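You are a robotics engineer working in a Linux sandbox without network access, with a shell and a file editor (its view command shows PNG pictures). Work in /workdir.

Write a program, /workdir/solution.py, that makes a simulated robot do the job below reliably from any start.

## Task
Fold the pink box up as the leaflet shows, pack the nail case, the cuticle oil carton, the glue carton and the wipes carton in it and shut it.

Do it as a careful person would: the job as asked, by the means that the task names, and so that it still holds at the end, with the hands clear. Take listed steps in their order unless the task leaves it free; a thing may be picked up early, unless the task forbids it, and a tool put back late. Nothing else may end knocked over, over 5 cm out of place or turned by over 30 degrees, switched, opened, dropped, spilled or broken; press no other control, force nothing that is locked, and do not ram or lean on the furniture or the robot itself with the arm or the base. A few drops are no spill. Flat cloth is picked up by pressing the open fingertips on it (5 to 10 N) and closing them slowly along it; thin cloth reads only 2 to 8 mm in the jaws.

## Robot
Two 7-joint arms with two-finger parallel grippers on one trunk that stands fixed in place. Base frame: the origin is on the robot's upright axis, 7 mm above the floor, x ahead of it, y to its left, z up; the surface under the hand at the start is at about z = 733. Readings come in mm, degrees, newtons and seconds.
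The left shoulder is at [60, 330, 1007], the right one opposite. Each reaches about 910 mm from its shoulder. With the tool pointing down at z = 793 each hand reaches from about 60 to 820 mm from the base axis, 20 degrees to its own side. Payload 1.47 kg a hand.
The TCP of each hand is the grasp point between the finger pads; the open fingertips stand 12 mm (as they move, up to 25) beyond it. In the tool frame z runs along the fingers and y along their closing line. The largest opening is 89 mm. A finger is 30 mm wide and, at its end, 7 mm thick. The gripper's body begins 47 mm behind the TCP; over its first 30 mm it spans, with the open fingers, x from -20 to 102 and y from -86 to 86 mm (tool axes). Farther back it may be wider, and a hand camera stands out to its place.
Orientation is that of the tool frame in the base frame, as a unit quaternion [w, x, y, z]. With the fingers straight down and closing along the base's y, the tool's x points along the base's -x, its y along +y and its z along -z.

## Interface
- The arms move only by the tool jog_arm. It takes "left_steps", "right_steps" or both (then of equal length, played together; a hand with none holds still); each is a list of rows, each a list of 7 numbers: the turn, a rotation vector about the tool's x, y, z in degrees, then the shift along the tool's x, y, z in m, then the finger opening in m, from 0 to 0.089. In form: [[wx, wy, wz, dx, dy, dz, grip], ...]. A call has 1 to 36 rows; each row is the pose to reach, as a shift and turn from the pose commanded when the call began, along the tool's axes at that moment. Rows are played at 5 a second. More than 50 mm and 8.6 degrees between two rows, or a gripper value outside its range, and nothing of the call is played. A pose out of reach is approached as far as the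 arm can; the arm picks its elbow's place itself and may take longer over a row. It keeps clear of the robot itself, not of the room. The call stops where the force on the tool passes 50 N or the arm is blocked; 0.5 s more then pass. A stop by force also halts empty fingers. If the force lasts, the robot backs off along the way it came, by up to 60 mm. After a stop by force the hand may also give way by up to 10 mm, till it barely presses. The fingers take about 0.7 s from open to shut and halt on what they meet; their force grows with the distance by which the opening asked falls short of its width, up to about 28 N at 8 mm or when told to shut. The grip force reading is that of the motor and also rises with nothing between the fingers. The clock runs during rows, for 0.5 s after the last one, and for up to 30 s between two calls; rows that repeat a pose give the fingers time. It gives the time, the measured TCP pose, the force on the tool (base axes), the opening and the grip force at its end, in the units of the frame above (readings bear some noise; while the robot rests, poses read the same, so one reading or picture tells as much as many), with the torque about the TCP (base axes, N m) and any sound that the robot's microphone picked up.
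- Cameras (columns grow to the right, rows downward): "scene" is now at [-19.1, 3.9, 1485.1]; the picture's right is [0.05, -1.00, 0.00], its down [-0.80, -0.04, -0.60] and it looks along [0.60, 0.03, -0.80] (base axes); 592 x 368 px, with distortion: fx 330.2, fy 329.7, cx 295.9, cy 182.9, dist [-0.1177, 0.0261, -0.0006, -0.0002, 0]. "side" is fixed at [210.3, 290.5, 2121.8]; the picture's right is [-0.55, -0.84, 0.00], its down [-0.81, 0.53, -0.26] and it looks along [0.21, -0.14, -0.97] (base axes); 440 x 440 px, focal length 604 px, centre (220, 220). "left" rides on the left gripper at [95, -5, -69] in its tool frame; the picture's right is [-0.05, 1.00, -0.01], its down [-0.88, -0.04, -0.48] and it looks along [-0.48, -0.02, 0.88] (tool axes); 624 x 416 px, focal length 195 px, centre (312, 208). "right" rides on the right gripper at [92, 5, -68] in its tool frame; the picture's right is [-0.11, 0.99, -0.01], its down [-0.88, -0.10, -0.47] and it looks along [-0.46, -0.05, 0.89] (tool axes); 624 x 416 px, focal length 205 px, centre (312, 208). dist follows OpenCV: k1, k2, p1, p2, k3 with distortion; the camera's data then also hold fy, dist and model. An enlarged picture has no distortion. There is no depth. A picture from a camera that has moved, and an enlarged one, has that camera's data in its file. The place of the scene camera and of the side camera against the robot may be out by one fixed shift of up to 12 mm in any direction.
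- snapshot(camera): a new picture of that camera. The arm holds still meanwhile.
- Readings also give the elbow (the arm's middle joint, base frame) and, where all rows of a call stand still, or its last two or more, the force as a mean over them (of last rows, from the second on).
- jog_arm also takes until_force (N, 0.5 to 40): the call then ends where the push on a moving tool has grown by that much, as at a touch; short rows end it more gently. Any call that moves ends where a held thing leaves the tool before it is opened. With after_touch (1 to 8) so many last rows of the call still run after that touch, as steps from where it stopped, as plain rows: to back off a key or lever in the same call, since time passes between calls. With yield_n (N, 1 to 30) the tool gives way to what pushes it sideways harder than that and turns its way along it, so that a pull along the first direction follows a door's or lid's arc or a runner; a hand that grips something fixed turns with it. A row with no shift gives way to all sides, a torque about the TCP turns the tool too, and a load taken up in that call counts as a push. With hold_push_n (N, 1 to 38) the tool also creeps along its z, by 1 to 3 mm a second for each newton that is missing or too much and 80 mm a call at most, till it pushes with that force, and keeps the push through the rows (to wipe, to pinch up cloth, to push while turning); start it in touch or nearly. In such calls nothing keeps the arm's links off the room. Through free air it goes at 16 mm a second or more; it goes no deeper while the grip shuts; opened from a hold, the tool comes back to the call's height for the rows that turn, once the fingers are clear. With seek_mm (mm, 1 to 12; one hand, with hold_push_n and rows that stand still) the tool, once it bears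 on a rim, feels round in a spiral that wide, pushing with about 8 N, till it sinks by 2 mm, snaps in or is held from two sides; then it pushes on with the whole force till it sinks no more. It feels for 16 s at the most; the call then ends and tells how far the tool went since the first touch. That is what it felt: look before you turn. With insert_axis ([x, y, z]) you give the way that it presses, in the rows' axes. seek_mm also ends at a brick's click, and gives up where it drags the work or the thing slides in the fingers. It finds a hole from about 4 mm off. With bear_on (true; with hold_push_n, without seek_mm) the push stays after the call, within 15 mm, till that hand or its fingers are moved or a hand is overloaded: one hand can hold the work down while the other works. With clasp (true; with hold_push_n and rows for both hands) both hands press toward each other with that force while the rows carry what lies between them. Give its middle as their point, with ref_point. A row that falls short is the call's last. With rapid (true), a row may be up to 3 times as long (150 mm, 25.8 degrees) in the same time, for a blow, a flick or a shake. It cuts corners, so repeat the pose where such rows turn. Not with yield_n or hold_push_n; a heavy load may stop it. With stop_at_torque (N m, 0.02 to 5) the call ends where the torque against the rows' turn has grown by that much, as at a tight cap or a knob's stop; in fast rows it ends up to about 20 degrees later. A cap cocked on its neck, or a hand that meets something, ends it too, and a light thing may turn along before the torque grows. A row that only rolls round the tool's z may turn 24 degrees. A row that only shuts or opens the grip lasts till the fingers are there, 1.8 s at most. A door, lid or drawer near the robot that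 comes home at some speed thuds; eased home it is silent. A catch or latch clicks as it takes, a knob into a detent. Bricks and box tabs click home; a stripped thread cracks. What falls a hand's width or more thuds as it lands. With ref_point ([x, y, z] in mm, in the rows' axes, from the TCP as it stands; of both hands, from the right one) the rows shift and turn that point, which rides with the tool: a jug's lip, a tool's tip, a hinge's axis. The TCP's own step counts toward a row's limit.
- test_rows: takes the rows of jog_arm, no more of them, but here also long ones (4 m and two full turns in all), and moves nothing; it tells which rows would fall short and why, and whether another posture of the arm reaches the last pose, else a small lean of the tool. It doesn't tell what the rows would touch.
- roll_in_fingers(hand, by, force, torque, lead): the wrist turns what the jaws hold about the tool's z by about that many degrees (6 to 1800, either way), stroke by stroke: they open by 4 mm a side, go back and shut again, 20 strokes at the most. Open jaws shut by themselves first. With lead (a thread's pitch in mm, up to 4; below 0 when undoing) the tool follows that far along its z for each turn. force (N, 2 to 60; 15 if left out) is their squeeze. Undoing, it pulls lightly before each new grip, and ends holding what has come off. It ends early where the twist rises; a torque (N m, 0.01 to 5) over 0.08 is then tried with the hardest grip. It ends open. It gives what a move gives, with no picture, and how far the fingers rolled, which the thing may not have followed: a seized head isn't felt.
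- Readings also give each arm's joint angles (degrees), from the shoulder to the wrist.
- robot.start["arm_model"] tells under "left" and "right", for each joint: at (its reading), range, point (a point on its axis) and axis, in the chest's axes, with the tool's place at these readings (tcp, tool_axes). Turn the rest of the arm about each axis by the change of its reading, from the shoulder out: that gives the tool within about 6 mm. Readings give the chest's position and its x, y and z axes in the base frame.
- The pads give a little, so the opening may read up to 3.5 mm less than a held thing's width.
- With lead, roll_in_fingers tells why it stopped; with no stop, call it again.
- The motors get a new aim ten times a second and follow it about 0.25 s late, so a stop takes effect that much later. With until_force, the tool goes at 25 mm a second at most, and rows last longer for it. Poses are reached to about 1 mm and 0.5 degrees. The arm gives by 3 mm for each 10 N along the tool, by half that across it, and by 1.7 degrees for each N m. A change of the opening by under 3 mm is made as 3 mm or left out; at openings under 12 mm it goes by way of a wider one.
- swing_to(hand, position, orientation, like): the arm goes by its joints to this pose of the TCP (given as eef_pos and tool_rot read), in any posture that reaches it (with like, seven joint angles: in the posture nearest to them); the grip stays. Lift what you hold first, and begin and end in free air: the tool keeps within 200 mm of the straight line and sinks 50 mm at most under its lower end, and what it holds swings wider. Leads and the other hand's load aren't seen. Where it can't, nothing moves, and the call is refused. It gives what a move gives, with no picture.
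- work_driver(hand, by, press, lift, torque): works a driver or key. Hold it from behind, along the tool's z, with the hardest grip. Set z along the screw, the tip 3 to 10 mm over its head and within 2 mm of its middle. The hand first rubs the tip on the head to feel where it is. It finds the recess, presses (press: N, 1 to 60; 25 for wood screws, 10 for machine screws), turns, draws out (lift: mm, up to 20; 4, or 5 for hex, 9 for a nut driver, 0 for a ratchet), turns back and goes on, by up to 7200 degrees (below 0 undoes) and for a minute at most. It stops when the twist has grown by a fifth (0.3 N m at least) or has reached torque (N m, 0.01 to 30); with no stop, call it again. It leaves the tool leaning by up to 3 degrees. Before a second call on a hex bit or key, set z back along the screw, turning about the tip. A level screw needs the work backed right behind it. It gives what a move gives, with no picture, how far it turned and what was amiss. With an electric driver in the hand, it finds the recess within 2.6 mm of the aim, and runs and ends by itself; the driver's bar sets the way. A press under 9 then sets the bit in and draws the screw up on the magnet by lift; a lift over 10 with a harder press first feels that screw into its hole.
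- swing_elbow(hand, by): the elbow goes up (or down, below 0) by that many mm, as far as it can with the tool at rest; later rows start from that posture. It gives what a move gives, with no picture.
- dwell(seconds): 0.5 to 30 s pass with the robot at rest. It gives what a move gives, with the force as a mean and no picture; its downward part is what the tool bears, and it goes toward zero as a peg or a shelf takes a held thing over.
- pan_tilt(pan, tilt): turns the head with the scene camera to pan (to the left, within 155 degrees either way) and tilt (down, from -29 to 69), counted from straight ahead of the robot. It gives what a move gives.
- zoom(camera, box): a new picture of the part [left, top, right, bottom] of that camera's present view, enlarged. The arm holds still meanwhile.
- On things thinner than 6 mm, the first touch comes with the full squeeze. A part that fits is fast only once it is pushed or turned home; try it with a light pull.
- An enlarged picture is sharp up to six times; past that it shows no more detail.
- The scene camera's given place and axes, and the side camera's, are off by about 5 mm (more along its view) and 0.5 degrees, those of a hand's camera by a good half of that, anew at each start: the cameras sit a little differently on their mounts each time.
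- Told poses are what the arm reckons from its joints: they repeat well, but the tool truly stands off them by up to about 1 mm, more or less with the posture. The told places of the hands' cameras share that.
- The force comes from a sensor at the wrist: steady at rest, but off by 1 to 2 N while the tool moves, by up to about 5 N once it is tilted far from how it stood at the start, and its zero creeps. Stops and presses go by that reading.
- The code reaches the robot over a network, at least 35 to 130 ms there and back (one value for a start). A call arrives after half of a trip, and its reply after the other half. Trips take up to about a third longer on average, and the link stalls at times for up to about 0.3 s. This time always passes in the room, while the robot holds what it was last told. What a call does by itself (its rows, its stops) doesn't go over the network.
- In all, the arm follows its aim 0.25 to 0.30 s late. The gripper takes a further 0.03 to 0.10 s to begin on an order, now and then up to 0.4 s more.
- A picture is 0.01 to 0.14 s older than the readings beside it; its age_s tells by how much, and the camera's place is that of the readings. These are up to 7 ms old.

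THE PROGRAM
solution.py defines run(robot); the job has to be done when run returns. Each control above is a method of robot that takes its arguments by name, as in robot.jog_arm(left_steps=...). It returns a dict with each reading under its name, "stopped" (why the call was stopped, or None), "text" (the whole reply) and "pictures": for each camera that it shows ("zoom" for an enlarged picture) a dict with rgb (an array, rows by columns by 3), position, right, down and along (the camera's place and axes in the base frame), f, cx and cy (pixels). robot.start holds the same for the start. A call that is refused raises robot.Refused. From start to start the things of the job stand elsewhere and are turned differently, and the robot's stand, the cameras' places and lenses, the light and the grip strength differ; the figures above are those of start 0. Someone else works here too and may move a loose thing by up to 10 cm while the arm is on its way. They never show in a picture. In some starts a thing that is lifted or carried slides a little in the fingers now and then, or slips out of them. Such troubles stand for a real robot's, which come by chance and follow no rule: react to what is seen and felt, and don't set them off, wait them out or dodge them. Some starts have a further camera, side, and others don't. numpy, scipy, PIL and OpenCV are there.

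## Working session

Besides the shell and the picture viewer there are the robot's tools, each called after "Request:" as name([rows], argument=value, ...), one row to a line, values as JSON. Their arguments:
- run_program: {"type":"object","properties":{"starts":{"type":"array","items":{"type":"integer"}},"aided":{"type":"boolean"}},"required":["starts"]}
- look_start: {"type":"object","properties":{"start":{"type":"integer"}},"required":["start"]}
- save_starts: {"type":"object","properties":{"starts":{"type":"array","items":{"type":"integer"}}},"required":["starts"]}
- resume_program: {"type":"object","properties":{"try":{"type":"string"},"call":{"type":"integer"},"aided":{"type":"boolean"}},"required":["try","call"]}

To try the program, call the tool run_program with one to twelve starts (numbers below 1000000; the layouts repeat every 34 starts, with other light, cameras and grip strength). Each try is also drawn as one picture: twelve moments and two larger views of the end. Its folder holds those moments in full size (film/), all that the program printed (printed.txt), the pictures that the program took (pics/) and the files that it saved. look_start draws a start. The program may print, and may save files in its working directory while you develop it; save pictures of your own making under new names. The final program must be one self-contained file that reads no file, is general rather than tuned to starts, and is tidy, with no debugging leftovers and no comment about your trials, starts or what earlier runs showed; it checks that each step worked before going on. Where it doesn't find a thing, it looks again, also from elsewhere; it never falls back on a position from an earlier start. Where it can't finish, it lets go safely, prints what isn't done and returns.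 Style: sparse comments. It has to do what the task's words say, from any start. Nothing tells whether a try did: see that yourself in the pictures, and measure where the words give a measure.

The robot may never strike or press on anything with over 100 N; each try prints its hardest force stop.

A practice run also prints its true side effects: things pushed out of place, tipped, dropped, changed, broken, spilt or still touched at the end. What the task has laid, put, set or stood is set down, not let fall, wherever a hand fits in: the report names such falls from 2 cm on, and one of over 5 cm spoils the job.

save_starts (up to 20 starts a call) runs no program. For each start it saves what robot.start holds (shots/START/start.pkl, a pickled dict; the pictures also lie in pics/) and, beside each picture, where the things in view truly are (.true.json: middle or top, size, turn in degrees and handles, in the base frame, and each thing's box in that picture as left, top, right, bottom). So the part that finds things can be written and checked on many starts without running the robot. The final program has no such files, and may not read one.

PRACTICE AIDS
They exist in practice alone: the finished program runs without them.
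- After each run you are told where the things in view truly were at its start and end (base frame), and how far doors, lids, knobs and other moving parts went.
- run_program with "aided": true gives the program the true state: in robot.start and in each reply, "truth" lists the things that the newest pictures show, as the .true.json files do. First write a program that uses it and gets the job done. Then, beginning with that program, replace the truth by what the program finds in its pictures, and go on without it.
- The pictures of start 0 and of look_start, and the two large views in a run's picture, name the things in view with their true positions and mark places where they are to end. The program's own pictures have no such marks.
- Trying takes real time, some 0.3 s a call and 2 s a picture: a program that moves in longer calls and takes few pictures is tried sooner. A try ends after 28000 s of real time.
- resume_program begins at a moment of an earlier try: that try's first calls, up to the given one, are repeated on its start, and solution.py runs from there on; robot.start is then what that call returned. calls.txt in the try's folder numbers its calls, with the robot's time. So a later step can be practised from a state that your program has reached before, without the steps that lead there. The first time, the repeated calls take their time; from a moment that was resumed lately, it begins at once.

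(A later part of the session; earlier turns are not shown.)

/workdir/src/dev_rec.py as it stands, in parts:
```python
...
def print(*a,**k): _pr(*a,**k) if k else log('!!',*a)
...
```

Request:
run_program(starts=[101,103,105,106,107,108,110,112,113,164])

```text
start 101: the program ran to its end; ended at 637 s after 398 calls; force stops 0; side effects: none; picture: runs/085_start101/film.png
truly, at the start (base frame, mm): pink box middle [443.0, 281.0, 742.0], turned 9.0 degrees; nail case middle [737.0, 2.0, 753.0], turned 25.0 degrees; pink box inside top [443.0, 283.0, 743.0], turned 9.0 degrees; cuticle oil carton middle [655.0, -30.0, 757.0], turned -73.0 degrees; glue carton middle [613.0, -75.0, 754.0], turned 134.0 degrees; wipes carton middle [548.0, -117.0, 753.0], turned 16.0 degrees; pink box back wall middle [425.0, 396.0, 742.0], turned to -0.0 degrees (shut 90.0, open 0.0); pink box right side middle [552.0, 299.0, 742.0], turned to 0.0 degrees (shut 90.0, open 0.0); pink box left side middle [334.0, 264.0, 742.0], turned to 0.0 degrees (shut 90.0, open 0.0); pink box front wall middle [461.0, 167.0, 742.0], turned to -0.0 degrees (shut 90.0, open 0.0); pink box right back ear middle [534.0, 413.0, 742.0], turned to 0.0 degrees (shut 90.0, open 0.0); pink box left back ear middle [316.0, 378.0, 742.0], turned to 0.0 degrees (shut 90.0, open 0.0); pink box wall top middle [465.0, 140.0, 742.0], turned to -0.0 degrees (shut 90.0, open 0.0); pink box right front ear middle [570.0, 183.0, 742.0], turned to -0.0 degrees (shut 90.0, open 0.0); pink box left front ear middle [352.0, 148.0, 742.0], turned to -0.0 degrees (shut 90.0, open 0.0); pink box inner wall middle [470.0, 113.0, 742.0], turned to 0.0 degrees (shut 90.0, open 0.0)
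truly, at the end (base frame, mm): pink box middle [420.0, 189.0, 742.0], turned 9.0 degrees; nail case middle [381.0, 216.0, 752.0], turned 9.0 degrees; pink box inside top [420.0, 190.0, 743.0], turned 9.0 degrees; cuticle oil carton middle [401.0, 145.0, 756.0], turned -171.0 degrees; glue carton middle [448.0, 239.0, 753.0], turned -171.0 degrees; wipes carton middle [457.0, 193.0, 752.0], turned 9.0 degrees; box leaflet middle [780.0, 364.0, 873.0], turned -62.0 degrees; pink box right back ear middle [466.0, 285.0, 766.0], turned to 89.4 degrees (shut 90.0, open 0.0); pink box right lid wing middle [501.0, 205.0, 772.0], turned to 89.0 degrees (shut 90.0, open 0.0); pink box right side middle [506.0, 202.0, 766.0], turned to 89.9 degrees (shut 90.0, open 0.0); pink box lid middle [419.0, 196.0, 790.0], turned to 92.4 degrees (shut 90.0, open 0.0); pink box back wall middle [406.0, 280.0, 766.0], turned to 87.3 degrees (shut 90.0, open 0.0); order tray middle [647.0, -66.0, 745.0], turned -148.0 degrees; pink box left back ear middle [348.0, 267.0, 766.0], turned to 89.4 degrees (shut 90.0, open 0.0); pink box wall top middle [433.0, 101.0, 790.0], turned to 83.2 degrees (shut 90.0, open 0.0); pink box right front ear middle [490.0, 110.0, 766.0], turned to 89.6 degrees (shut 90.0, open 0.0)
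truly, parts that move: pink box back wall turns from 90 (shut) to 0 (open) degrees: -0 at the start, -0 to 89.6 on the way, 87.3 at the end; pink box right side turns from 90 (shut) to 0 (open) degrees: 0 at the start, 0 to 150.1 on the way, 89.9 at the end; pink box left side turns from 90 (shut) to 0 (open) degrees: 0 at the start, 0 to 150.1 on the way, 89.9 at the end; pink box front wall turns from 90 (shut) to 0 (open) degrees: -0 at the start, -0.2 to 90.5 on the way, 89.5 at the end; pink box right back ear turns from 90 (shut) to 0 (open) degrees: 0 at the start, -41.9 to 160.4 on the way, 89.4 at the end; pink box left back ear turns from 90 (shut) to 0 (open) degrees: 0 at the start, -42.5 to 159.6 on the way, 89.4 at the end; pink box wall top turns from 90 (shut) to 0 (open) degrees: -0 at the start, -0 to 97.9 on the way, 83.2 at the end; pink box right front ear turns from 90 (shut) to 0 (open) degrees: -0 at the start, -42 to 160 on the way, 89.6 at the end
The box is folded, packed and shut.

start 103: the program ran to its end; ended at 693 s after 440 calls; force stops 0; side effects: none; picture: runs/085_start103/film.png
truly, at the start (base frame, mm): pink box middle [430.0, 24.0, 738.0], turned -10.0 degrees; nail case middle [489.0, -237.0, 749.0], turned -170.0 degrees; pink box inside top [430.0, 25.0, 739.0], turned -10.0 degrees; cuticle oil carton middle [553.0, -226.0, 752.0], turned 112.0 degrees; glue carton middle [592.0, -199.0, 750.0], turned 121.0 degrees; wipes carton middle [648.0, -156.0, 749.0], turned 165.0 degrees; order tray middle [571.0, -219.0, 741.0], turned 22.0 degrees; pink box inner wall middle [400.0, -144.0, 738.0], turned to 0.0 degrees (shut 90.0, open 0.0); pink box wall top middle [405.0, -117.0, 738.0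], turned to -0.0 degrees (shut 90.0, open 0.0); pink box left side middle [321.0, 43.0, 738.0], turned to 0.0 degrees (shut 90.0, open 0.0); pink box right front ear middle [518.0, -111.0, 738.0], turned to -0.0 degrees (shut 90.0, open 0.0); pink box back wall middle [450.0, 138.0, 738.0], turned to -0.0 degrees (shut 90.0, open 0.0); pink box left back ear middle [341.0, 156.0, 738.0], turned to 0.0 degrees (shut 90.0, open 0.0); pink box front wall middle [410.0, -90.0, 738.0], turned to -0.0 degrees (shut 90.0, open 0.0); pink box left front ear middle [301.0, -73.0, 738.0], turned to -0.0 degrees (shut 90.0, open 0.0); pink box right side middle [539.0, 4.0, 738.0], turned to 0.0 degrees (shut 90.0, open 0.0)
truly, at the end (base frame, mm): pink box middle [441.0, 91.0, 738.0], turned -14.0 degrees; nail case middle [415.0, 131.0, 748.0], turned 166.0 degrees; pink box inside top [442.0, 93.0, 739.0], turned -14.0 degrees; cuticle oil carton middle [407.0, 57.0, 751.0], turned 166.0 degrees; glue carton middle [485.0, 126.0, 749.0], turned 166.0 degrees; wipes carton middle [476.0, 81.0, 748.0], turned 165.0 degrees; box leaflet middle [756.0, 181.0, 869.0], turned -93.0 degrees; order tray middle [571.0, -219.0, 741.0], turned 22.0 degrees; pink box right back ear middle [521.0, 162.0, 762.0], turned to 89.4 degrees (shut 90.0, open 0.0); pink box back wall middle [464.0, 181.0, 762.0], turned to 87.4 degrees (shut 90.0, open 0.0); pink box right front ear middle [475.0, -9.0, 762.0], turned to 89.6 degrees (shut 90.0, open 0.0); pink box wall top middle [419.0, 5.0, 786.0], turned to 89.9 degrees (shut 90.0, open 0.0); pink box left back ear middle [406.0, 192.0, 762.0], turned to 89.4 degrees (shut 90.0, open 0.0); pink box front wall middle [419.0, 2.0, 762.0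], turned to 89.5 degrees (shut 90.0, open 0.0); pink box lid flap middle [421.0, 13.0, 765.0], turned to 85.3 degrees (shut 90.0, open 0.0); pink box lid middle [443.0, 98.0, 785.0], turned to 93.0 degrees (shut 90.0, open 0.0)
truly, parts that move: pink box inner wall turns from 90 (shut) to 0 (open) degrees: 0 at the start, 0 to 109.3 on the way, 90.6 at the end; pink box wall top turns from 90 (shut) to 0 (open) degrees: -0 at the start, -0.1 to 97.9 on the way, 89.9 at the end; pink box left side turns from 90 (shut) to 0 (open) degrees: 0 at the start, 0 to 151.4 on the way, 90.1 at the end; pink box right front ear turns from 90 (shut) to 0 (open) degrees: -0 at the start, -45.5 to 159.8 on the way, 89.6 at the end; pink box back wall turns from 90 (shut) to 0 (open) degrees: -0 at the start, -0 to 89.8 on the way, 87.4 at the end; pink box left back ear turns from 90 (shut) to 0 (open) degrees: 0 at the start, -47.7 to 160.6 on the way, 89.4 at the end; pink box front wall turns from 90 (shut) to 0 (open) degrees: -0 at the start, -0.2 to 90.5 on the way, 89.5 at the end; pink box left front ear turns from 90 (shut) to 0 (open) degrees: -0 at the start, -47.7 to 159.5 on the way, 89.6 at the end
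Trouble: the right arm fell short
The box is folded, packed and shut.

start 105: the program ran to its end; ended at 667 s after 403 calls; force stops 0; side effects: none; picture: runs/085_start105/film.png
truly, at the start (base frame, mm): pink box middle [567.0, 3.0, 732.0], turned -4.0 degrees; nail case middle [728.0, -397.0, 743.0], turned -41.0 degrees; pink box inside top [567.0, 5.0, 733.0], turned -4.0 degrees; cuticle oil carton middle [671.0, -362.0, 746.0], turned -106.0 degrees; glue carton middle [646.0, -311.0, 743.0], turned -102.0 degrees; wipes carton middle [603.0, -270.0, 743.0], turned 76.0 degrees; pink box left back ear middle [465.0, 126.0, 732.0], turned to 0.0 degrees (shut 90.0, open 0.0); pink box left side middle [456.0, 11.0, 732.0], turned to 0.0 degrees (shut 90.0, open 0.0); pink box back wall middle [575.0, 119.0, 732.0], turned to -0.0 degrees (shut 90.0, open 0.0); pink box left lid wing middle [483.0, 239.0, 732.0], turned to 0.0 degrees (shut 90.0, open 0.0); pink box left front ear middle [448.0, -106.0, 732.0], turned to -0.0 degrees (shut 90.0, open 0.0); pink box lid middle [583.0, 229.0, 732.0], turned to 0.0 degrees (shut 90.0, open 0.0); pink box front wall middle [558.0, -112.0, 732.0], turned to -0.0 degrees (shut 90.0, open 0.0); pink box right back ear middle [685.0, 110.0, 732.0], turned to 0.0 degrees (shut 90.0, open 0.0); pink box wall top middle [557.0, -140.0, 732.0], turned to -0.0 degrees (shut 90.0, open 0.0); pink box right side middle [677.0, -5.0, 732.0], turned to 0.0 degrees (shut 90.0, open 0.0)
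truly, at the end (base frame, mm): pink box middle [550.0, 61.0, 732.0], turned -5.0 degrees; nail case middle [520.0, 97.0, 742.0], turned -5.0 degrees; pink box inside top [550.0, 63.0, 733.0], turned -5.0 degrees; cuticle oil carton middle [523.0, 22.0, 745.0], turned 175.0 degrees; glue carton middle [588.0, 102.0, 742.0], turned 176.0 degrees; wipes carton middle [587.0, 55.0, 742.0], turned -5.0 degrees; pink box wall top middle [543.0, -27.0, 780.0], turned to 83.6 degrees (shut 90.0, open 0.0); pink box lid flap middle [543.0, -20.0, 761.0], turned to 85.8 degrees (shut 90.0, open 0.0); pink box front wall middle [542.0, -31.0, 756.0], turned to 89.5 degrees (shut 90.0, open 0.0); pink box right front ear middle [600.0, -32.0, 756.0], turned to 89.6 degrees (shut 90.0, open 0.0); pink box inner wall middle [543.0, -24.0, 757.0], turned to 96.9 degrees (shut 90.0, open 0.0); pink box left front ear middle [486.0, -23.0, 756.0], turned to 89.6 degrees (shut 90.0, open 0.0); pink box back wall middle [558.0, 153.0, 756.0], turned to 87.4 degrees (shut 90.0, open 0.0); pink box left back ear middle [498.0, 154.0, 756.0], turned to 89.4 degrees (shut 90.0, open 0.0); pink box right back ear middle [617.0, 144.0, 756.0], turned to 89.5 degrees (shut 90.0, open 0.0); pink box lid middle [550.0, 68.0, 780.0], turned to 92.4 degrees (shut 90.0, open 0.0)
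truly, parts that move: pink box left back ear turns from 90 (shut) to 0 (open) degrees: 0 at the start, -50 to 159.2 on the way, 89.4 at the end; pink box left side turns from 90 (shut) to 0 (open) degrees: 0 at the start, 0 to 152.1 on the way, 90.1 at the end; pink box back wall turns from 90 (shut) to 0 (open) degrees: -0 at the start, -0 to 89.6 on the way, 87.4 at the end; pink box left lid wing turns from 90 (shut) to 0 (open) degrees: 0 at the start, 0 to 160.5 on the way, 91.1 at the end; pink box left front ear turns from 90 (shut) to 0 (open) degrees: -0 at the start, -50 to 160 on the way, 89.6 at the end; pink box lid turns from 90 (shut) to 0 (open) degrees: 0 at the start, -1.2 to 92.5 on the way, 92.4 at the end; pink box front wall turns from 90 (shut) to 0 (open) degrees: -0 at the start, -0.4 to 90.5 on the way, 89.5 at the end; pink box right back ear turns from 90 (shut) to 0 (open) degrees: 0 at the start, -31.2 to 160.1 on the way, 89.5 at the end
The box is folded, packed and shut.

start 106: the program ran to its end; ended at 650 s after 403 calls; force stops 0; side effects: none; picture: runs/085_start106/film.png
truly, at the start (base frame, mm): pink box middle [566.0, 308.0, 743.0], turned 55.0 degrees; nail case middle [549.0, -70.0, 755.0], turned -124.0 degrees; pink box inside top [565.0, 309.0, 744.0], turned 55.0 degrees; cuticle oil carton middle [611.0, -43.0, 757.0], turned -61.0 degrees; glue carton middle [693.0, -38.0, 755.0], turned 64.0 degrees; wipes carton middle [747.0, -31.0, 755.0], turned -106.0 degrees; pink box left back ear middle [409.0, 283.0, 743.0], turned to 0.0 degrees (shut 90.0, open 0.0); pink box back wall middle [471.0, 374.0, 743.0], turned to -0.0 degrees (shut 90.0, open 0.0); pink box left side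 middle [503.0, 217.0, 743.0], turned to 0.0 degrees (shut 90.0, open 0.0); pink box left lid wing middle [320.0, 356.0, 743.0], turned to 0.0 degrees (shut 90.0, open 0.0); pink box lid middle [380.0, 437.0, 743.0], turned to 0.0 degrees (shut 90.0, open 0.0); pink box right back ear middle [535.0, 464.0, 743.0], turned to 0.0 degrees (shut 90.0, open 0.0); pink box right side middle [629.0, 399.0, 743.0], turned to 0.0 degrees (shut 90.0, open 0.0); pink box right lid wing middle [435.0, 522.0, 743.0], turned to 0.0 degrees (shut 90.0, open 0.0); pink box left front ear middle [599.0, 150.0, 743.0], turned to -0.0 degrees (shut 90.0, open 0.0); pink box front wall middle [661.0, 242.0, 743.0], turned to -0.0 degrees (shut 90.0, open 0.0)
truly, at the end (base frame, mm): pink box middle [477.0, 157.0, 743.0], turned -1.0 degrees; nail case middle [442.0, 191.0, 754.0], turned -1.0 degrees; pink box inside top [477.0, 158.0, 744.0], turned -1.0 degrees; cuticle oil carton middle [453.0, 116.0, 756.0], turned 0.0 degrees; glue carton middle [512.0, 203.0, 754.0], turned 0.0 degrees; wipes carton middle [515.0, 154.0, 754.0], turned 179.0 degrees; pink box back wall middle [478.0, 249.0, 767.0], turned to 87.4 degrees (shut 90.0, open 0.0); pink box lid middle [477.0, 164.0, 790.0], turned to 93.1 degrees (shut 90.0, open 0.0); pink box right lid wing middle [559.0, 160.0, 771.0], turned to 90.7 degrees (shut 90.0, open 0.0); pink box left back ear middle [418.0, 246.0, 767.0], turned to 89.4 degrees (shut 90.0, open 0.0); pink box right side middle [564.0, 156.0, 767.0], turned to 89.6 degrees (shut 90.0, open 0.0); order tray middle [642.0, -49.0, 746.0], turned 12.0 degrees; pink box wall top middle [476.0, 68.0, 791.0], turned to 89.2 degrees (shut 90.0, open 0.0);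 box leaflet middle [854.0, 419.0, 874.0], turned -76.0 degrees; pink box left lid wing middle [395.0, 161.0, 771.0], turned to 90.3 degrees (shut 90.0, open 0.0); pink box right front ear middle [534.0, 67.0, 767.0], turned to 89.6 degrees (shut 90.0, open 0.0)
truly, parts that move: pink box left back ear turns from 90 (shut) to 0 (open) degrees: 0 at the start, -44.1 to 159.9 on the way, 89.4 at the end; pink box back wall turns from 90 (shut) to 0 (open) degrees: -0 at the start, -0 to 89.9 on the way, 87.4 at the end; pink box left side turns from 90 (shut) to 0 (open) degrees: 0 at the start, 0 to 150.5 on the way, 89.8 at the end; pink box left lid wing turns from 90 (shut) to 0 (open) degrees: 0 at the start, 0 to 159.6 on the way, 90.3 at the end; pink box lid turns from 90 (shut) to 0 (open) degrees: 0 at the start, -1.3 to 93.1 on the way, 93.1 at the end; pink box right back ear turns from 90 (shut) to 0 (open) degrees: 0 at the start, -45.9 to 161.1 on the way, 89.4 at the end; pink box right side turns from 90 (shut) to 0 (open) degrees: 0 at the start, 0 to 151.2 on the way, 89.6 at the end; pink box right lid wing turns from 90 (shut) to 0 (open) degrees: 0 at the start, 0 to 160.4 on the way, 90.7 at the end
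The box is folded, packed and shut.

start 107: the program ran to its end; ended at 664 s after 409 calls; force stops 0; side effects: none; picture: runs/085_start107/film.png
truly, at the start (base frame, mm): pink box middle [580.0, 64.0, 749.0], turned 6.0 degrees; nail case middle [529.0, -317.0, 760.0], turned 173.0 degrees; pink box inside top [580.0, 66.0, 750.0], turned 6.0 degrees; cuticle oil carton middle [594.0, -281.0, 763.0], turned 113.0 degrees; glue carton middle [619.0, -229.0, 761.0], turned -34.0 degrees; wipes carton middle [672.0, -209.0, 760.0], turned -68.0 degrees; pink box left side middle [470.0, 53.0, 749.0], turned to 0.0 degrees (shut 90.0, open 0.0); pink box left front ear middle [481.0, -64.0, 749.0], turned to -0.0 degrees (shut 90.0, open 0.0); pink box left back ear middle [459.0, 168.0, 749.0], turned to 0.0 degrees (shut 90.0, open 0.0); pink box front wall middle [591.0, -51.0, 749.0], turned to -0.0 degrees (shut 90.0, open 0.0); pink box back wall middle [569.0, 179.0, 749.0], turned to -0.0 degrees (shut 90.0, open 0.0); pink box wall top middle [594.0, -79.0, 749.0], turned to -0.0 degrees (shut 90.0, open 0.0); pink box inner wall middle [596.0, -105.0, 749.0], turned to 0.0 degrees (shut 90.0, open 0.0); pink box right side middle [690.0, 75.0, 749.0], turned to 0.0 degrees (shut 90.0, open 0.0); pink box left lid wing middle [457.0, 283.0, 749.0], turned to 0.0 degrees (shut 90.0, open 0.0); pink box right front ear middle [701.0, -42.0, 749.0], turned to -0.0 degrees (shut 90.0, open 0.0)
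truly, at the end (base frame, mm): pink box middle [564.0, 57.0, 749.0], turned -1.0 degrees; nail case middle [529.0, 90.0, 760.0], turned 179.0 degrees; pink box inside top [564.0, 59.0, 750.0], turned -1.0 degrees; cuticle oil carton middle [539.0, 17.0, 762.0], turned 179.0 degrees; glue carton middle [599.0, 102.0, 760.0], turned -1.0 degrees; wipes carton middle [602.0, 55.0, 760.0], turned -1.0 degrees; pink box wall top middle [562.0, -31.0, 797.0], turned to 82.5 degrees (shut 90.0, open 0.0); pink box lid flap middle [562.0, -23.0, 781.0], turned to 86.7 degrees (shut 90.0, open 0.0); pink box front wall middle [562.0, -34.0, 773.0], turned to 89.5 degrees (shut 90.0, open 0.0); pink box inner wall middle [562.0, -28.0, 774.0], turned to 98.0 degrees (shut 90.0, open 0.0); pink box right front ear middle [620.0, -32.0, 773.0], turned to 89.6 degrees (shut 90.0, open 0.0); pink box left front ear middle [505.0, -30.0, 773.0], turned to 89.6 degrees (shut 90.0, open 0.0); order tray middle [604.0, -265.0, 751.0], turned 25.0 degrees; pink box back wall middle [565.0, 150.0, 773.0], turned to 87.2 degrees (shut 90.0, open 0.0); pink box left back ear middle [506.0, 147.0, 773.0], turned to 89.4 degrees (shut 90.0, open 0.0); pink box lid middle [564.0, 65.0, 799.0], turned to 91.4 degrees (shut 90.0, open 0.0)
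truly, parts that move: pink box left side turns from 90 (shut) to 0 (open) degrees: 0 at the start, 0 to 151.7 on the way, 90.1 at the end; pink box left front ear turns from 90 (shut) to 0 (open) degrees: -0 at the start, -48.6 to 160.2 on the way, 89.6 at the end; pink box left back ear turns from 90 (shut) to 0 (open) degrees: 0 at the start, -48.6 to 160.3 on the way, 89.4 at the end; pink box front wall turns from 90 (shut) to 0 (open) degrees: -0 at the start, -0.5 to 90.5 on the way, 89.5 at the end; pink box back wall turns from 90 (shut) to 0 (open) degrees: -0 at the start, -0 to 89.7 on the way, 87.2 at the end; pink box wall top turns from 90 (shut) to 0 (open) degrees: -0 at the start, -0.1 to 98.1 on the way, 82.5 at the end; pink box inner wall turns from 90 (shut) to 0 (open) degrees: 0 at the start, 0 to 108.7 on the way, 98 at the end; pink box right side turns from 90 (shut) to 0 (open) degrees: 0 at the start, 0 to 148.8 on the way, 89.1 at the end
The box is folded, packed and shut.

start 108: the program ran to its end; ended at 606 s after 391 calls; force stops 0; side effects: none; picture: runs/085_start108/film.png
truly, at the start (base frame, mm): pink box middle [469.0, 17.0, 739.0], turned -8.0 degrees; nail case middle [533.0, -372.0, 751.0], turned -93.0 degrees; pink box inside top [469.0, 19.0, 741.0], turned -8.0 degrees; cuticle oil carton middle [674.0, -423.0, 755.0], turned -76.0 degrees; glue carton middle [619.0, -372.0, 751.0], turned 71.0 degrees; wipes carton middle [722.0, -440.0, 751.0], turned -80.0 degrees; pink box left front ear middle [344.0, -85.0, 739.0], turned to -0.0 degrees (shut 90.0, open 0.0); pink box left side middle [359.0, 32.0, 739.0], turned to -0.0 degrees (shut 90.0, open 0.0); pink box front wall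 middle [453.0, -98.0, 739.0], turned to -0.0 degrees (shut 90.0, open 0.0); pink box wall top middle [450.0, -125.0, 739.0], turned to -0.0 degrees (shut 90.0, open 0.0); pink box inner wall middle [446.0, -152.0, 739.0], turned to 0.0 degrees (shut 90.0, open 0.0); order tray middle [628.0, -396.0, 742.0], turned -29.0 degrees; pink box right front ear middle [563.0, -114.0, 739.0], turned to -0.0 degrees (shut 90.0, open 0.0); pink box left back ear middle [375.0, 146.0, 739.0], turned to 0.0 degrees (shut 90.0, open 0.0); pink box right side middle [579.0, 2.0, 739.0], turned to 0.0 degrees (shut 90.0, open 0.0); pink box back wall middle [484.0, 132.0, 739.0], turned to -0.0 degrees (shut 90.0, open 0.0)
truly, at the end (base frame, mm): pink box middle [471.0, 18.0, 739.0], turned -8.0 degrees; nail case middle [441.0, 56.0, 750.0], turned -8.0 degrees; pink box inside top [471.0, 20.0, 741.0], turned -8.0 degrees; cuticle oil carton middle [442.0, -18.0, 753.0], turned -7.0 degrees; glue carton middle [511.0, 59.0, 750.0], turned -7.0 degrees; wipes carton middle [508.0, 10.0, 750.0], turned -8.0 degrees; pink box wall top middle [459.0, -69.0, 787.0], turned to 88.1 degrees (shut 90.0, open 0.0); pink box right front ear middle [516.0, -77.0, 764.0], turned to 89.6 degrees (shut 90.0, open 0.0); pink box lid flap middle [460.0, -62.0, 771.0], turned to 86.5 degrees (shut 90.0, open 0.0); pink box front wall middle [459.0, -73.0, 763.0], turned to 89.5 degrees (shut 90.0, open 0.0); pink box inner wall middle [460.0, -66.0, 764.0], turned to 92.5 degrees (shut 90.0, open 0.0); pink box right lid wing middle [553.0, 11.0, 770.0], turned to 89.9 degrees (shut 90.0, open 0.0); pink box lid middle [472.0, 26.0, 789.0], turned to 91.6 degrees (shut 90.0, open 0.0); pink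 box right side middle [557.0, 7.0, 763.0], turned to 89.1 degrees (shut 90.0, open 0.0); pink box left front ear middle [402.0, -62.0, 763.0], turned to 89.6 degrees (shut 90.0, open 0.0); box leaflet middle [791.0, -1.0, 870.0], turned -112.0 degrees
truly, parts that move: pink box left front ear turns from 90 (shut) to 0 (open) degrees: -0 at the start, -45 to 159.3 on the way, 89.6 at the end; pink box left side turns from 90 (shut) to 0 (open) degrees: -0 at the start, -0 to 150.8 on the way, 89.8 at the end; pink box front wall turns from 90 (shut) to 0 (open) degrees: -0 at the start, -1 to 90.5 on the way, 89.5 at the end; pink box wall top turns from 90 (shut) to 0 (open) degrees: -0 at the start, -0 to 98 on the way, 88.1 at the end; pink box inner wall turns from 90 (shut) to 0 (open) degrees: 0 at the start, 0 to 109.2 on the way, 92.5 at the end; pink box right front ear turns from 90 (shut) to 0 (open) degrees: -0 at the start, -36.4 to 161 on the way, 89.6 at the end; pink box left back ear turns from 90 (shut) to 0 (open) degrees: 0 at the start, -45 to 159.6 on the way, 89.4 at the end; pink box right side turns from 90 (shut) to 0 (open) degrees: 0 at the start, 0 to 148.8 on the way, 89.1 at the end
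The box is folded, packed and shut.

start 110: the program ran to its end; ended at 661 s after 415 calls; force stops 0; side effects: none; picture: runs/085_start110/film.png
truly, at the start (base frame, mm): pink box middle [480.0, 343.0, 741.0], turned 13.0 degrees; nail case middle [459.0, -31.0, 753.0], turned 126.0 degrees; pink box inside top [480.0, 345.0, 743.0], turned 13.0 degrees; cuticle oil carton middle [525.0, -78.0, 757.0], turned 40.0 degrees; glue carton middle [555.0, -124.0, 754.0], turned 57.0 degrees; wipes carton middle [610.0, -128.0, 752.0], turned -133.0 degrees; order tray middle [528.0, -90.0, 744.0], turned -37.0 degrees; pink box front wall middle [506.0, 230.0, 741.0], turned to -0.0 degrees (shut 90.0, open 0.0); pink box left side middle [372.0, 318.0, 741.0], turned to 0.0 degrees (shut 90.0, open 0.0); pink box left front ear middle [399.0, 204.0, 741.0], turned to -0.0 degrees (shut 90.0, open 0.0); pink box wall top middle [512.0, 204.0, 741.0], turned to -0.0 degrees (shut 90.0, open 0.0); pink box inner wall middle [519.0, 177.0, 741.0], turned to 0.0 degrees (shut 90.0, open 0.0); pink box right side middle [588.0, 368.0, 741.0], turned to 0.0 degrees (shut 90.0, open 0.0); pink box right front ear middle [614.0, 254.0, 741.0], turned to -0.0 degrees (shut 90.0, open 0.0); pink box back wall middle [454.0, 456.0, 741.0], turned to -0.0 degrees (shut 90.0, open 0.0); pink box left back ear middle [347.0, 430.0, 741.0], turned to 0.0 degrees (shut 90.0, open 0.0)
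truly, at the end (base frame, mm): pink box middle [417.0, 192.0, 741.0], turned 13.0 degrees; nail case middle [376.0, 217.0, 752.0], turned -167.0 degrees; pink box inside top [417.0, 194.0, 743.0], turned 13.0 degrees; cuticle oil carton middle [403.0, 147.0, 756.0], turned 13.0 degrees; glue carton middle [440.0, 247.0, 753.0], turned 13.0 degrees; wipes carton middle [454.0, 199.0, 751.0], turned -167.0 degrees; pink box right back ear middle [456.0, 292.0, 765.0], turned to 89.4 degrees (shut 90.0, open 0.0); pink box right lid wing middle [496.0, 214.0, 771.0], turned to 90.5 degrees (shut 90.0, open 0.0); pink box right side middle [502.0, 211.0, 765.0], turned to 90.0 degrees (shut 90.0, open 0.0); pink box lid middle [416.0, 199.0, 789.0], turned to 92.6 degrees (shut 90.0, open 0.0); order tray middle [528.0, -90.0, 744.0], turned -37.0 degrees; box leaflet middle [818.0, 328.0, 872.0], turned -79.0 degrees; pink box back wall middle [397.0, 283.0, 765.0], turned to 87.3 degrees (shut 90.0, open 0.0); pink box wall top middle [437.0, 106.0, 790.0], turned to 83.1 degrees (shut 90.0, open 0.0); pink box right front ear middle [493.0, 119.0, 765.0], turned to 89.6 degrees (shut 90.0, open 0.0); pink box left back ear middle [339.0, 265.0, 766.0], turned to 89.4 degrees (shut 90.0, open 0.0)
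truly, parts that move: pink box front wall turns from 90 (shut) to 0 (open) degrees: -0 at the start, -0.2 to 90.6 on the way, 89.5 at the end; pink box left side turns from 90 (shut) to 0 (open) degrees: 0 at the start, 0 to 149.8 on the way, 89.4 at the end; pink box left front ear turns from 90 (shut) to 0 (open) degrees: -0 at the start, -41.5 to 159.7 on the way, 89.6 at the end; pink box wall top turns from 90 (shut) to 0 (open) degrees: -0 at the start, -0.1 to 98 on the way, 83.1 at the end; pink box inner wall turns from 90 (shut) to 0 (open) degrees: 0 at the start, 0 to 109.6 on the way, 97.4 at the end; pink box right side turns from 90 (shut) to 0 (open) degrees: 0 at the start, 0 to 152 on the way, 90 at the end; pink box right front ear turns from 90 (shut) to 0 (open) degrees: -0 at the start, -49.1 to 161.4 on the way, 89.6 at the end; pink box back wall turns from 90 (shut) to 0 (open) degrees: -0 at the start, -0 to 89.9 on the way, 87.3 at the end
Trouble: a finger met something above the glue carton
The box is folded, packed and shut.

start 112: the program ran to its end; ended at 618 s after 402 calls; force stops 0; side effects: none; picture: runs/085_start112/film.png
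truly, at the start (base frame, mm): pink box middle [560.0, 289.0, 737.0], turned -4.0 degrees; nail case middle [608.0, -92.0, 750.0], turned 28.0 degrees; pink box inside top [560.0, 291.0, 739.0], turned -4.0 degrees; cuticle oil carton middle [531.0, -94.0, 751.0], turned -94.0 degrees; glue carton middle [478.0, -79.0, 750.0], turned -99.0 degrees; wipes carton middle [417.0, -82.0, 749.0], turned 156.0 degrees; order tray middle [516.0, -78.0, 740.0], turned -177.0 degrees; pink box left side middle [449.0, 298.0, 737.0], turned to 0.0 degrees (shut 90.0, open 0.0); pink box left front ear middle [440.0, 181.0, 737.0], turned to -0.0 degrees (shut 90.0, open 0.0); pink box inner wall middle [546.0, 120.0, 737.0], turned to 0.0 degrees (shut 90.0, open 0.0); pink box wall top middle [549.0, 147.0, 737.0], turned to -0.0 degrees (shut 90.0, open 0.0); pink box front wall middle [551.0, 174.0, 737.0], turned to -0.0 degrees (shut 90.0, open 0.0); pink box left back ear middle [458.0, 413.0, 737.0], turned to 0.0 degrees (shut 90.0, open 0.0); pink box back wall middle [569.0, 405.0, 737.0], turned to -0.0 degrees (shut 90.0, open 0.0); pink box right front ear middle [661.0, 164.0, 737.0], turned to -0.0 degrees (shut 90.0, open 0.0); pink box right side middle [670.0, 281.0, 737.0], turned to 0.0 degrees (shut 90.0, open 0.0)
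truly, at the end (base frame, mm): pink box middle [469.0, 155.0, 737.0], turned -5.0 degrees; nail case middle [437.0, 191.0, 748.0], turned 175.0 degrees; pink box inside top [469.0, 157.0, 739.0], turned -5.0 degrees; cuticle oil carton middle [442.0, 117.0, 750.0], turned 175.0 degrees; glue carton middle [509.0, 196.0, 749.0], turned 175.0 degrees; wipes carton middle [508.0, 150.0, 748.0], turned 175.0 degrees; pink box right back ear middle [536.0, 238.0, 761.0], turned to 89.4 degrees (shut 90.0, open 0.0); pink box back wall middle [477.0, 248.0, 761.0], turned to 87.3 degrees (shut 90.0, open 0.0); pink box lid middle [470.0, 163.0, 786.0], turned to 92.1 degrees (shut 90.0, open 0.0); pink box left back ear middle [418.0, 249.0, 761.0], turned to 89.4 degrees (shut 90.0, open 0.0); pink box right lid wing middle [552.0, 152.0, 767.0], turned to 89.2 degrees (shut 90.0, open 0.0); order tray middle [516.0, -78.0, 740.0], turned -177.0 degrees; box leaflet middle [824.0, 300.0, 868.0], turned -87.0 degrees; pink box right side middle [556.0, 148.0, 761.0], turned to 89.8 degrees (shut 90.0, open 0.0); pink box wall top middle [462.0, 67.0, 786.0], turned to 82.6 degrees (shut 90.0, open 0.0); pink box left lid wing middle [387.0, 167.0, 767.0], turned to 87.9 degrees (shut 90.0, open 0.0)
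truly, parts that move: pink box left side turns from 90 (shut) to 0 (open) degrees: 0 at the start, 0 to 150.8 on the way, 90 at the end; pink box left front ear turns from 90 (shut) to 0 (open) degrees: -0 at the start, -45.3 to 159.9 on the way, 89.6 at the end; pink box inner wall turns from 90 (shut) to 0 (open) degrees: 0 at the start, 0 to 109.2 on the way, 97.9 at the end; pink box wall top turns from 90 (shut) to 0 (open) degrees: -0 at the start, -0.1 to 97.9 on the way, 82.6 at the end; pink box front wall turns from 90 (shut) to 0 (open) degrees: -0 at the start, -0.1 to 90.5 on the way, 89.5 at the end; pink box left back ear turns from 90 (shut) to 0 (open) degrees: 0 at the start, -45.3 to 159.4 on the way, 89.4 at the end; pink box back wall turns from 90 (shut) to 0 (open) degrees: -0 at the start, -0 to 89.6 on the way, 87.3 at the end; pink box right front ear turns from 90 (shut) to 0 (open) degrees: -0 at the start, -44.8 to 161 on the way, 89.6 at the end
The box is folded, packed and shut.

start 113: the program ran to its end; ended at 645 s after 420 calls; force stops 0; side effects: none; picture: runs/085_start113/film.png
truly, at the start (base frame, mm): pink box middle [521.0, 111.0, 747.0], turned 9.0 degrees; nail case middle [590.0, -166.0, 759.0], turned -146.0 degrees; pink box inside top [520.0, 113.0, 749.0], turned 9.0 degrees; cuticle oil carton middle [641.0, -227.0, 761.0], turned 46.0 degrees; glue carton middle [682.0, -268.0, 759.0], turned -102.0 degrees; wipes carton middle [693.0, -352.0, 758.0], turned 16.0 degrees; pink box left side middle [411.0, 94.0, 747.0], turned to 0.0 degrees (shut 90.0, open 0.0); pink box back wall middle [502.0, 226.0, 747.0], turned to -0.0 degrees (shut 90.0, open 0.0); pink box left back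 ear middle [393.0, 208.0, 747.0], turned to 0.0 degrees (shut 90.0, open 0.0); pink box front wall middle [539.0, -3.0, 747.0], turned to -0.0 degrees (shut 90.0, open 0.0); order tray middle [644.0, -240.0, 750.0], turned -55.0 degrees; pink box right side middle [630.0, 129.0, 747.0], turned to 0.0 degrees (shut 90.0, open 0.0); pink box left front ear middle [430.0, -22.0, 747.0], turned to -0.0 degrees (shut 90.0, open 0.0); pink box wall top middle [543.0, -30.0, 747.0], turned to -0.0 degrees (shut 90.0, open 0.0); pink box right back ear middle [612.0, 242.0, 747.0], turned to 0.0 degrees (shut 90.0, open 0.0); pink box inner wall middle [547.0, -57.0, 747.0], turned to 0.0 degrees (shut 90.0, open 0.0)
truly, at the end (base frame, mm): pink box middle [508.0, 114.0, 747.0], turned 8.0 degrees; nail case middle [468.0, 140.0, 758.0], turned 8.0 degrees; cuticle oil carton middle [489.0, 70.0, 760.0], turned 9.0 degrees; glue carton middle [535.0, 164.0, 758.0], turned -171.0 degrees; wipes carton middle [545.0, 118.0, 757.0], turned 8.0 degrees; pink box right back ear middle [554.0, 210.0, 771.0], turned to 89.4 degrees (shut 90.0, open 0.0); pink box back wall middle [494.0, 206.0, 771.0], turned to 87.3 degrees (shut 90.0, open 0.0); pink box wall top middle [521.0, 26.0, 796.0], turned to 83.9 degrees (shut 90.0, open 0.0); pink box lid middle [507.0, 121.0, 796.0], turned to 92.2 degrees (shut 90.0, open 0.0); order tray middle [644.0, -240.0, 750.0], turned -55.0 degrees; pink box left back ear middle [436.0, 193.0, 771.0], turned to 89.4 degrees (shut 90.0, open 0.0); pink box right lid wing middle [589.0, 130.0, 777.0], turned to 89.6 degrees (shut 90.0, open 0.0); pink box front wall middle [521.0, 23.0, 771.0], turned to 89.5 degrees (shut 90.0, open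 0.0); pink box lid flap middle [520.0, 34.0, 777.0], turned to 86.0 degrees (shut 90.0, open 0.0); box leaflet middle [837.0, 257.0, 878.0], turned -85.0 degrees; pink box inner wall middle [520.0, 29.0, 772.0], turned to 96.6 degrees (shut 90.0, open 0.0)
truly, parts that move: pink box left side turns from 90 (shut) to 0 (open) degrees: 0 at the start, 0 to 149.9 on the way, 89.7 at the end; pink box back wall turns from 90 (shut) to 0 (open) degrees: -0 at the start, -0 to 89.6 on the way, 87.3 at the end; pink box left back ear turns from 90 (shut) to 0 (open) degrees: 0 at the start, -41.9 to 159.2 on the way, 89.4 at the end; pink box front wall turns from 90 (shut) to 0 (open) degrees: -0 at the start, -0.6 to 90.5 on the way, 89.5 at the end; pink box right side turns from 90 (shut) to 0 (open) degrees: 0 at the start, 0 to 149.8 on the way, 89.7 at the end; pink box left front ear turns from 90 (shut) to 0 (open) degrees: -0 at the start, -41.9 to 160.4 on the way, 89.6 at the end; pink box wall top turns from 90 (shut) to 0 (open) degrees: -0 at the start, -0.1 to 97.8 on the way, 83.9 at the end; pink box right back ear turns from 90 (shut) to 0 (open) degrees: 0 at the start, -40.4 to 160.9 on the way, 89.4 at the end
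The box is folded, packed and shut.

start 164: the program ran to its end; ended at 658 s after 401 calls; force stops 0; side effects: none; picture: runs/085_start164/film.png
truly, at the start (base frame, mm): pink box middle [531.0, 277.0, 738.0], turned 25.0 degrees; nail case middle [555.0, -62.0, 750.0], turned 78.0 degrees; pink box inside top [530.0, 278.0, 739.0], turned 25.0 degrees; cuticle oil carton middle [497.0, -175.0, 752.0], turned 157.0 degrees; glue carton middle [541.0, -120.0, 751.0], turned 155.0 degrees; wipes carton middle [520.0, -242.0, 749.0], turned 160.0 degrees; order tray middle [528.0, -147.0, 741.0], turned -100.0 degrees; pink box left side middle [430.0, 229.0, 738.0], turned to 0.0 degrees (shut 90.0, open 0.0); pink box left back ear middle [382.0, 334.0, 738.0], turned to 0.0 degrees (shut 90.0, open 0.0); pink box back wall middle [481.0, 381.0, 738.0], turned to -0.0 degrees (shut 90.0, open 0.0); pink box left front ear middle [481.0, 123.0, 738.0], turned to -0.0 degrees (shut 90.0, open 0.0); pink box front wall middle [580.0, 172.0, 738.0], turned to -0.0 degrees (shut 90.0, open 0.0); pink box left lid wing middle [342.0, 441.0, 738.0], turned to 0.0 degrees (shut 90.0, open 0.0); pink box wall top middle [592.0, 147.0, 738.0], turned to -0.0 degrees (shut 90.0, open 0.0); pink box lid middle [434.0, 481.0, 738.0], turned to 0.0 degrees (shut 90.0, open 0.0); pink box right side middle [631.0, 324.0, 738.0], turned to 0.0 degrees (shut 90.0, open 0.0)
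truly, at the end (base frame, mm): pink box middle [474.0, 152.0, 738.0], turned 17.0 degrees; nail case middle [431.0, 172.0, 749.0], turned -163.0 degrees; pink box inside top [474.0, 154.0, 739.0], turned 17.0 degrees; cuticle oil carton middle [464.0, 106.0, 751.0], turned -163.0 degrees; glue carton middle [494.0, 206.0, 750.0], turned -163.0 degrees; wipes carton middle [510.0, 162.0, 748.0], turned -163.0 degrees; pink box right back ear middle [505.0, 254.0, 762.0], turned to 89.4 degrees (shut 90.0, open 0.0); pink box right lid wing middle [551.0, 180.0, 768.0], turned to 91.1 degrees (shut 90.0, open 0.0); order tray middle [528.0, -147.0, 741.0], turned -100.0 degrees; pink box lid middle [472.0, 159.0, 787.0], turned to 92.1 degrees (shut 90.0, open 0.0); pink box back wall middle [447.0, 241.0, 762.0], turned to 87.3 degrees (shut 90.0, open 0.0); pink box right side middle [557.0, 177.0, 762.0], turned to 89.8 degrees (shut 90.0, open 0.0); pink box left back ear middle [391.0, 219.0, 762.0], turned to 89.4 degrees (shut 90.0, open 0.0); box leaflet middle [841.0, 254.0, 869.0], turned -78.0 degrees; pink box wall top middle [500.0, 67.0, 786.0], turned to 86.2 degrees (shut 90.0, open 0.0); pink box front wall middle [501.0, 64.0, 762.0], turned to 89.5 degrees (shut 90.0, open 0.0)
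truly, parts that move: pink box left side turns from 90 (shut) to 0 (open) degrees: 0 at the start, 0 to 150.9 on the way, 90 at the end; pink box left back ear turns from 90 (shut) to 0 (open) degrees: 0 at the start, -45.5 to 160 on the way, 89.4 at the end; pink box back wall turns from 90 (shut) to 0 (open) degrees: -0 at the start, -0 to 89.5 on the way, 87.3 at the end; pink box left front ear turns from 90 (shut) to 0 (open) degrees: -0 at the start, -45.5 to 159.4 on the way, 89.6 at the end; pink box front wall turns from 90 (shut) to 0 (open) degrees: -0 at the start, -0.1 to 90.5 on the way, 89.5 at the end; pink box left lid wing turns from 90 (shut) to 0 (open) degrees: 0 at the start, 0 to 157.9 on the way, 87.8 at the end; pink box wall top turns from 90 (shut) to 0 (open) degrees: -0 at the start, -0.1 to 97.7 on the way, 86.2 at the end; pink box lid turns from 90 (shut) to 0 (open) degrees: 0 at the start, -1.3 to 92.2 on the way, 92.1 at the end
The box is folded, packed and shut.
```

```bash
cd /workdir && cmp solution.py final_085.py && echo same && wc -l solution.py && ls runs | tail -12 && ls runs/085_start103 runs/085_start103/film && for d in runs/085_start*/; do echo "== $d"; cat $d/printed.txt | head -20; done
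```

```text
same
1742 solution.py
083_start130
084_start130
085_start101
085_start103
085_start105
085_start106
085_start107
085_start108
085_start110
085_start112
085_start113
085_start164
runs/085_start103:
calls.txt
film
film.png
pics
printed.txt
solution.py

runs/085_start103/film:
00_0s.png
01_16s.png
02_59s.png
03_81s.png
04_116s.png
05_156s.png
06_221s.png
07_282s.png
08_354s.png
09_441s.png
10_605s.png
11_693s.png
== runs/085_start101/
The box is folded, packed and shut.
== runs/085_start103/
Trouble: the right arm fell short
The box is folded, packed and shut.
== runs/085_start105/
The box is folded, packed and shut.
== runs/085_start106/
The box is folded, packed and shut.
== runs/085_start107/
The box is folded, packed and shut.
== runs/085_start108/
The box is folded, packed and shut.
== runs/085_start110/
Trouble: a finger met something above the glue carton
The box is folded, packed and shut.
== runs/085_start112/
The box is folded, packed and shut.
== runs/085_start113/
The box is folded, packed and shut.
== runs/085_start164/
The box is folded, packed and shut.
```

```bash
cd /workdir && python3 -c "
from PIL import Image
import glob
fs=sorted(glob.glob('runs/085_start*/film/11_*.png'))
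ims=[Image.open(f).convert('RGB') for f in fs]
print([i.size for i in ims])
w,h=ims[0].size
s=min(1,400/w)
W,H=int(w*s),int(h*s)
m=Image.new('RGB',(W*4,H*3))
for k,i in enumerate(ims): m.paste(i.resize((W,H)),((k%4)*W,(k//4)*H))
m.save('dev/ends_085.png'); print(m.size)
"; grep -n "fell short" -B8 -A6 solution.py | head -80; cat runs/085_start103/calls.txt | cut -c1-140 | head -30
```

```text
[(640, 400), (640, 400), (640, 400), (640, 400), (640, 400), (640, 400), (640, 400), (640, 400), (640, 400), (640, 400)]
(1600, 750)
334-            why = self.call('jog_arm', **steps, **options)
335-            slipped = why and 'left the tool' in why
336-            for hand in poses:
337-                if why or 'hold_push_n' in options:
338-                    hand.sync()
339-                elif (miss := hand.miss()) > 2:
340-                    hand.sync()
341-                    if miss > 12:
342:                        raise Failed(f'the {hand.name} arm fell short')
343-                if hand.loaded and (slipped or hand.read('gripper_force') < 2):
344-                    hand.loaded = False
345-                    raise Failed('the item slipped out of the fingers')
346-            if slipped:
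347-                row = re.search(r'row (\d+)', why)
348-                count = max(1, int(row.group(1)) - 1) if row else 1
1 3.6 s swing_to
2 7.7 s swing_to
3 9.0 s pan_tilt
4 9.1 s snapshot
5 11.1 s pan_tilt
6 11.3 s snapshot
7 11.5 s snapshot
8 11.7 s snapshot
9 11.9 s zoom
10 12.0 s zoom
11 12.2 s zoom
12 15.1 s jog_arm
13 16.3 s dwell
14 16.4 s snapshot
15 16.8 s snapshot
16 20.3 s jog_arm
17 21.4 s dwell
18 21.6 s snapshot
19 21.8 s snapshot
20 24.9 s jog_arm
21 27.5 s jog_arm
22 28.9 s jog_arm
23 29.1 s zoom
24 29.3 s snapshot
25 29.5 s snapshot
26 30.7 s zoom
27 30.9 s snapshot
28 31.1 s snapshot
29 36.0 s jog_arm
30 36.1 s zoom
```

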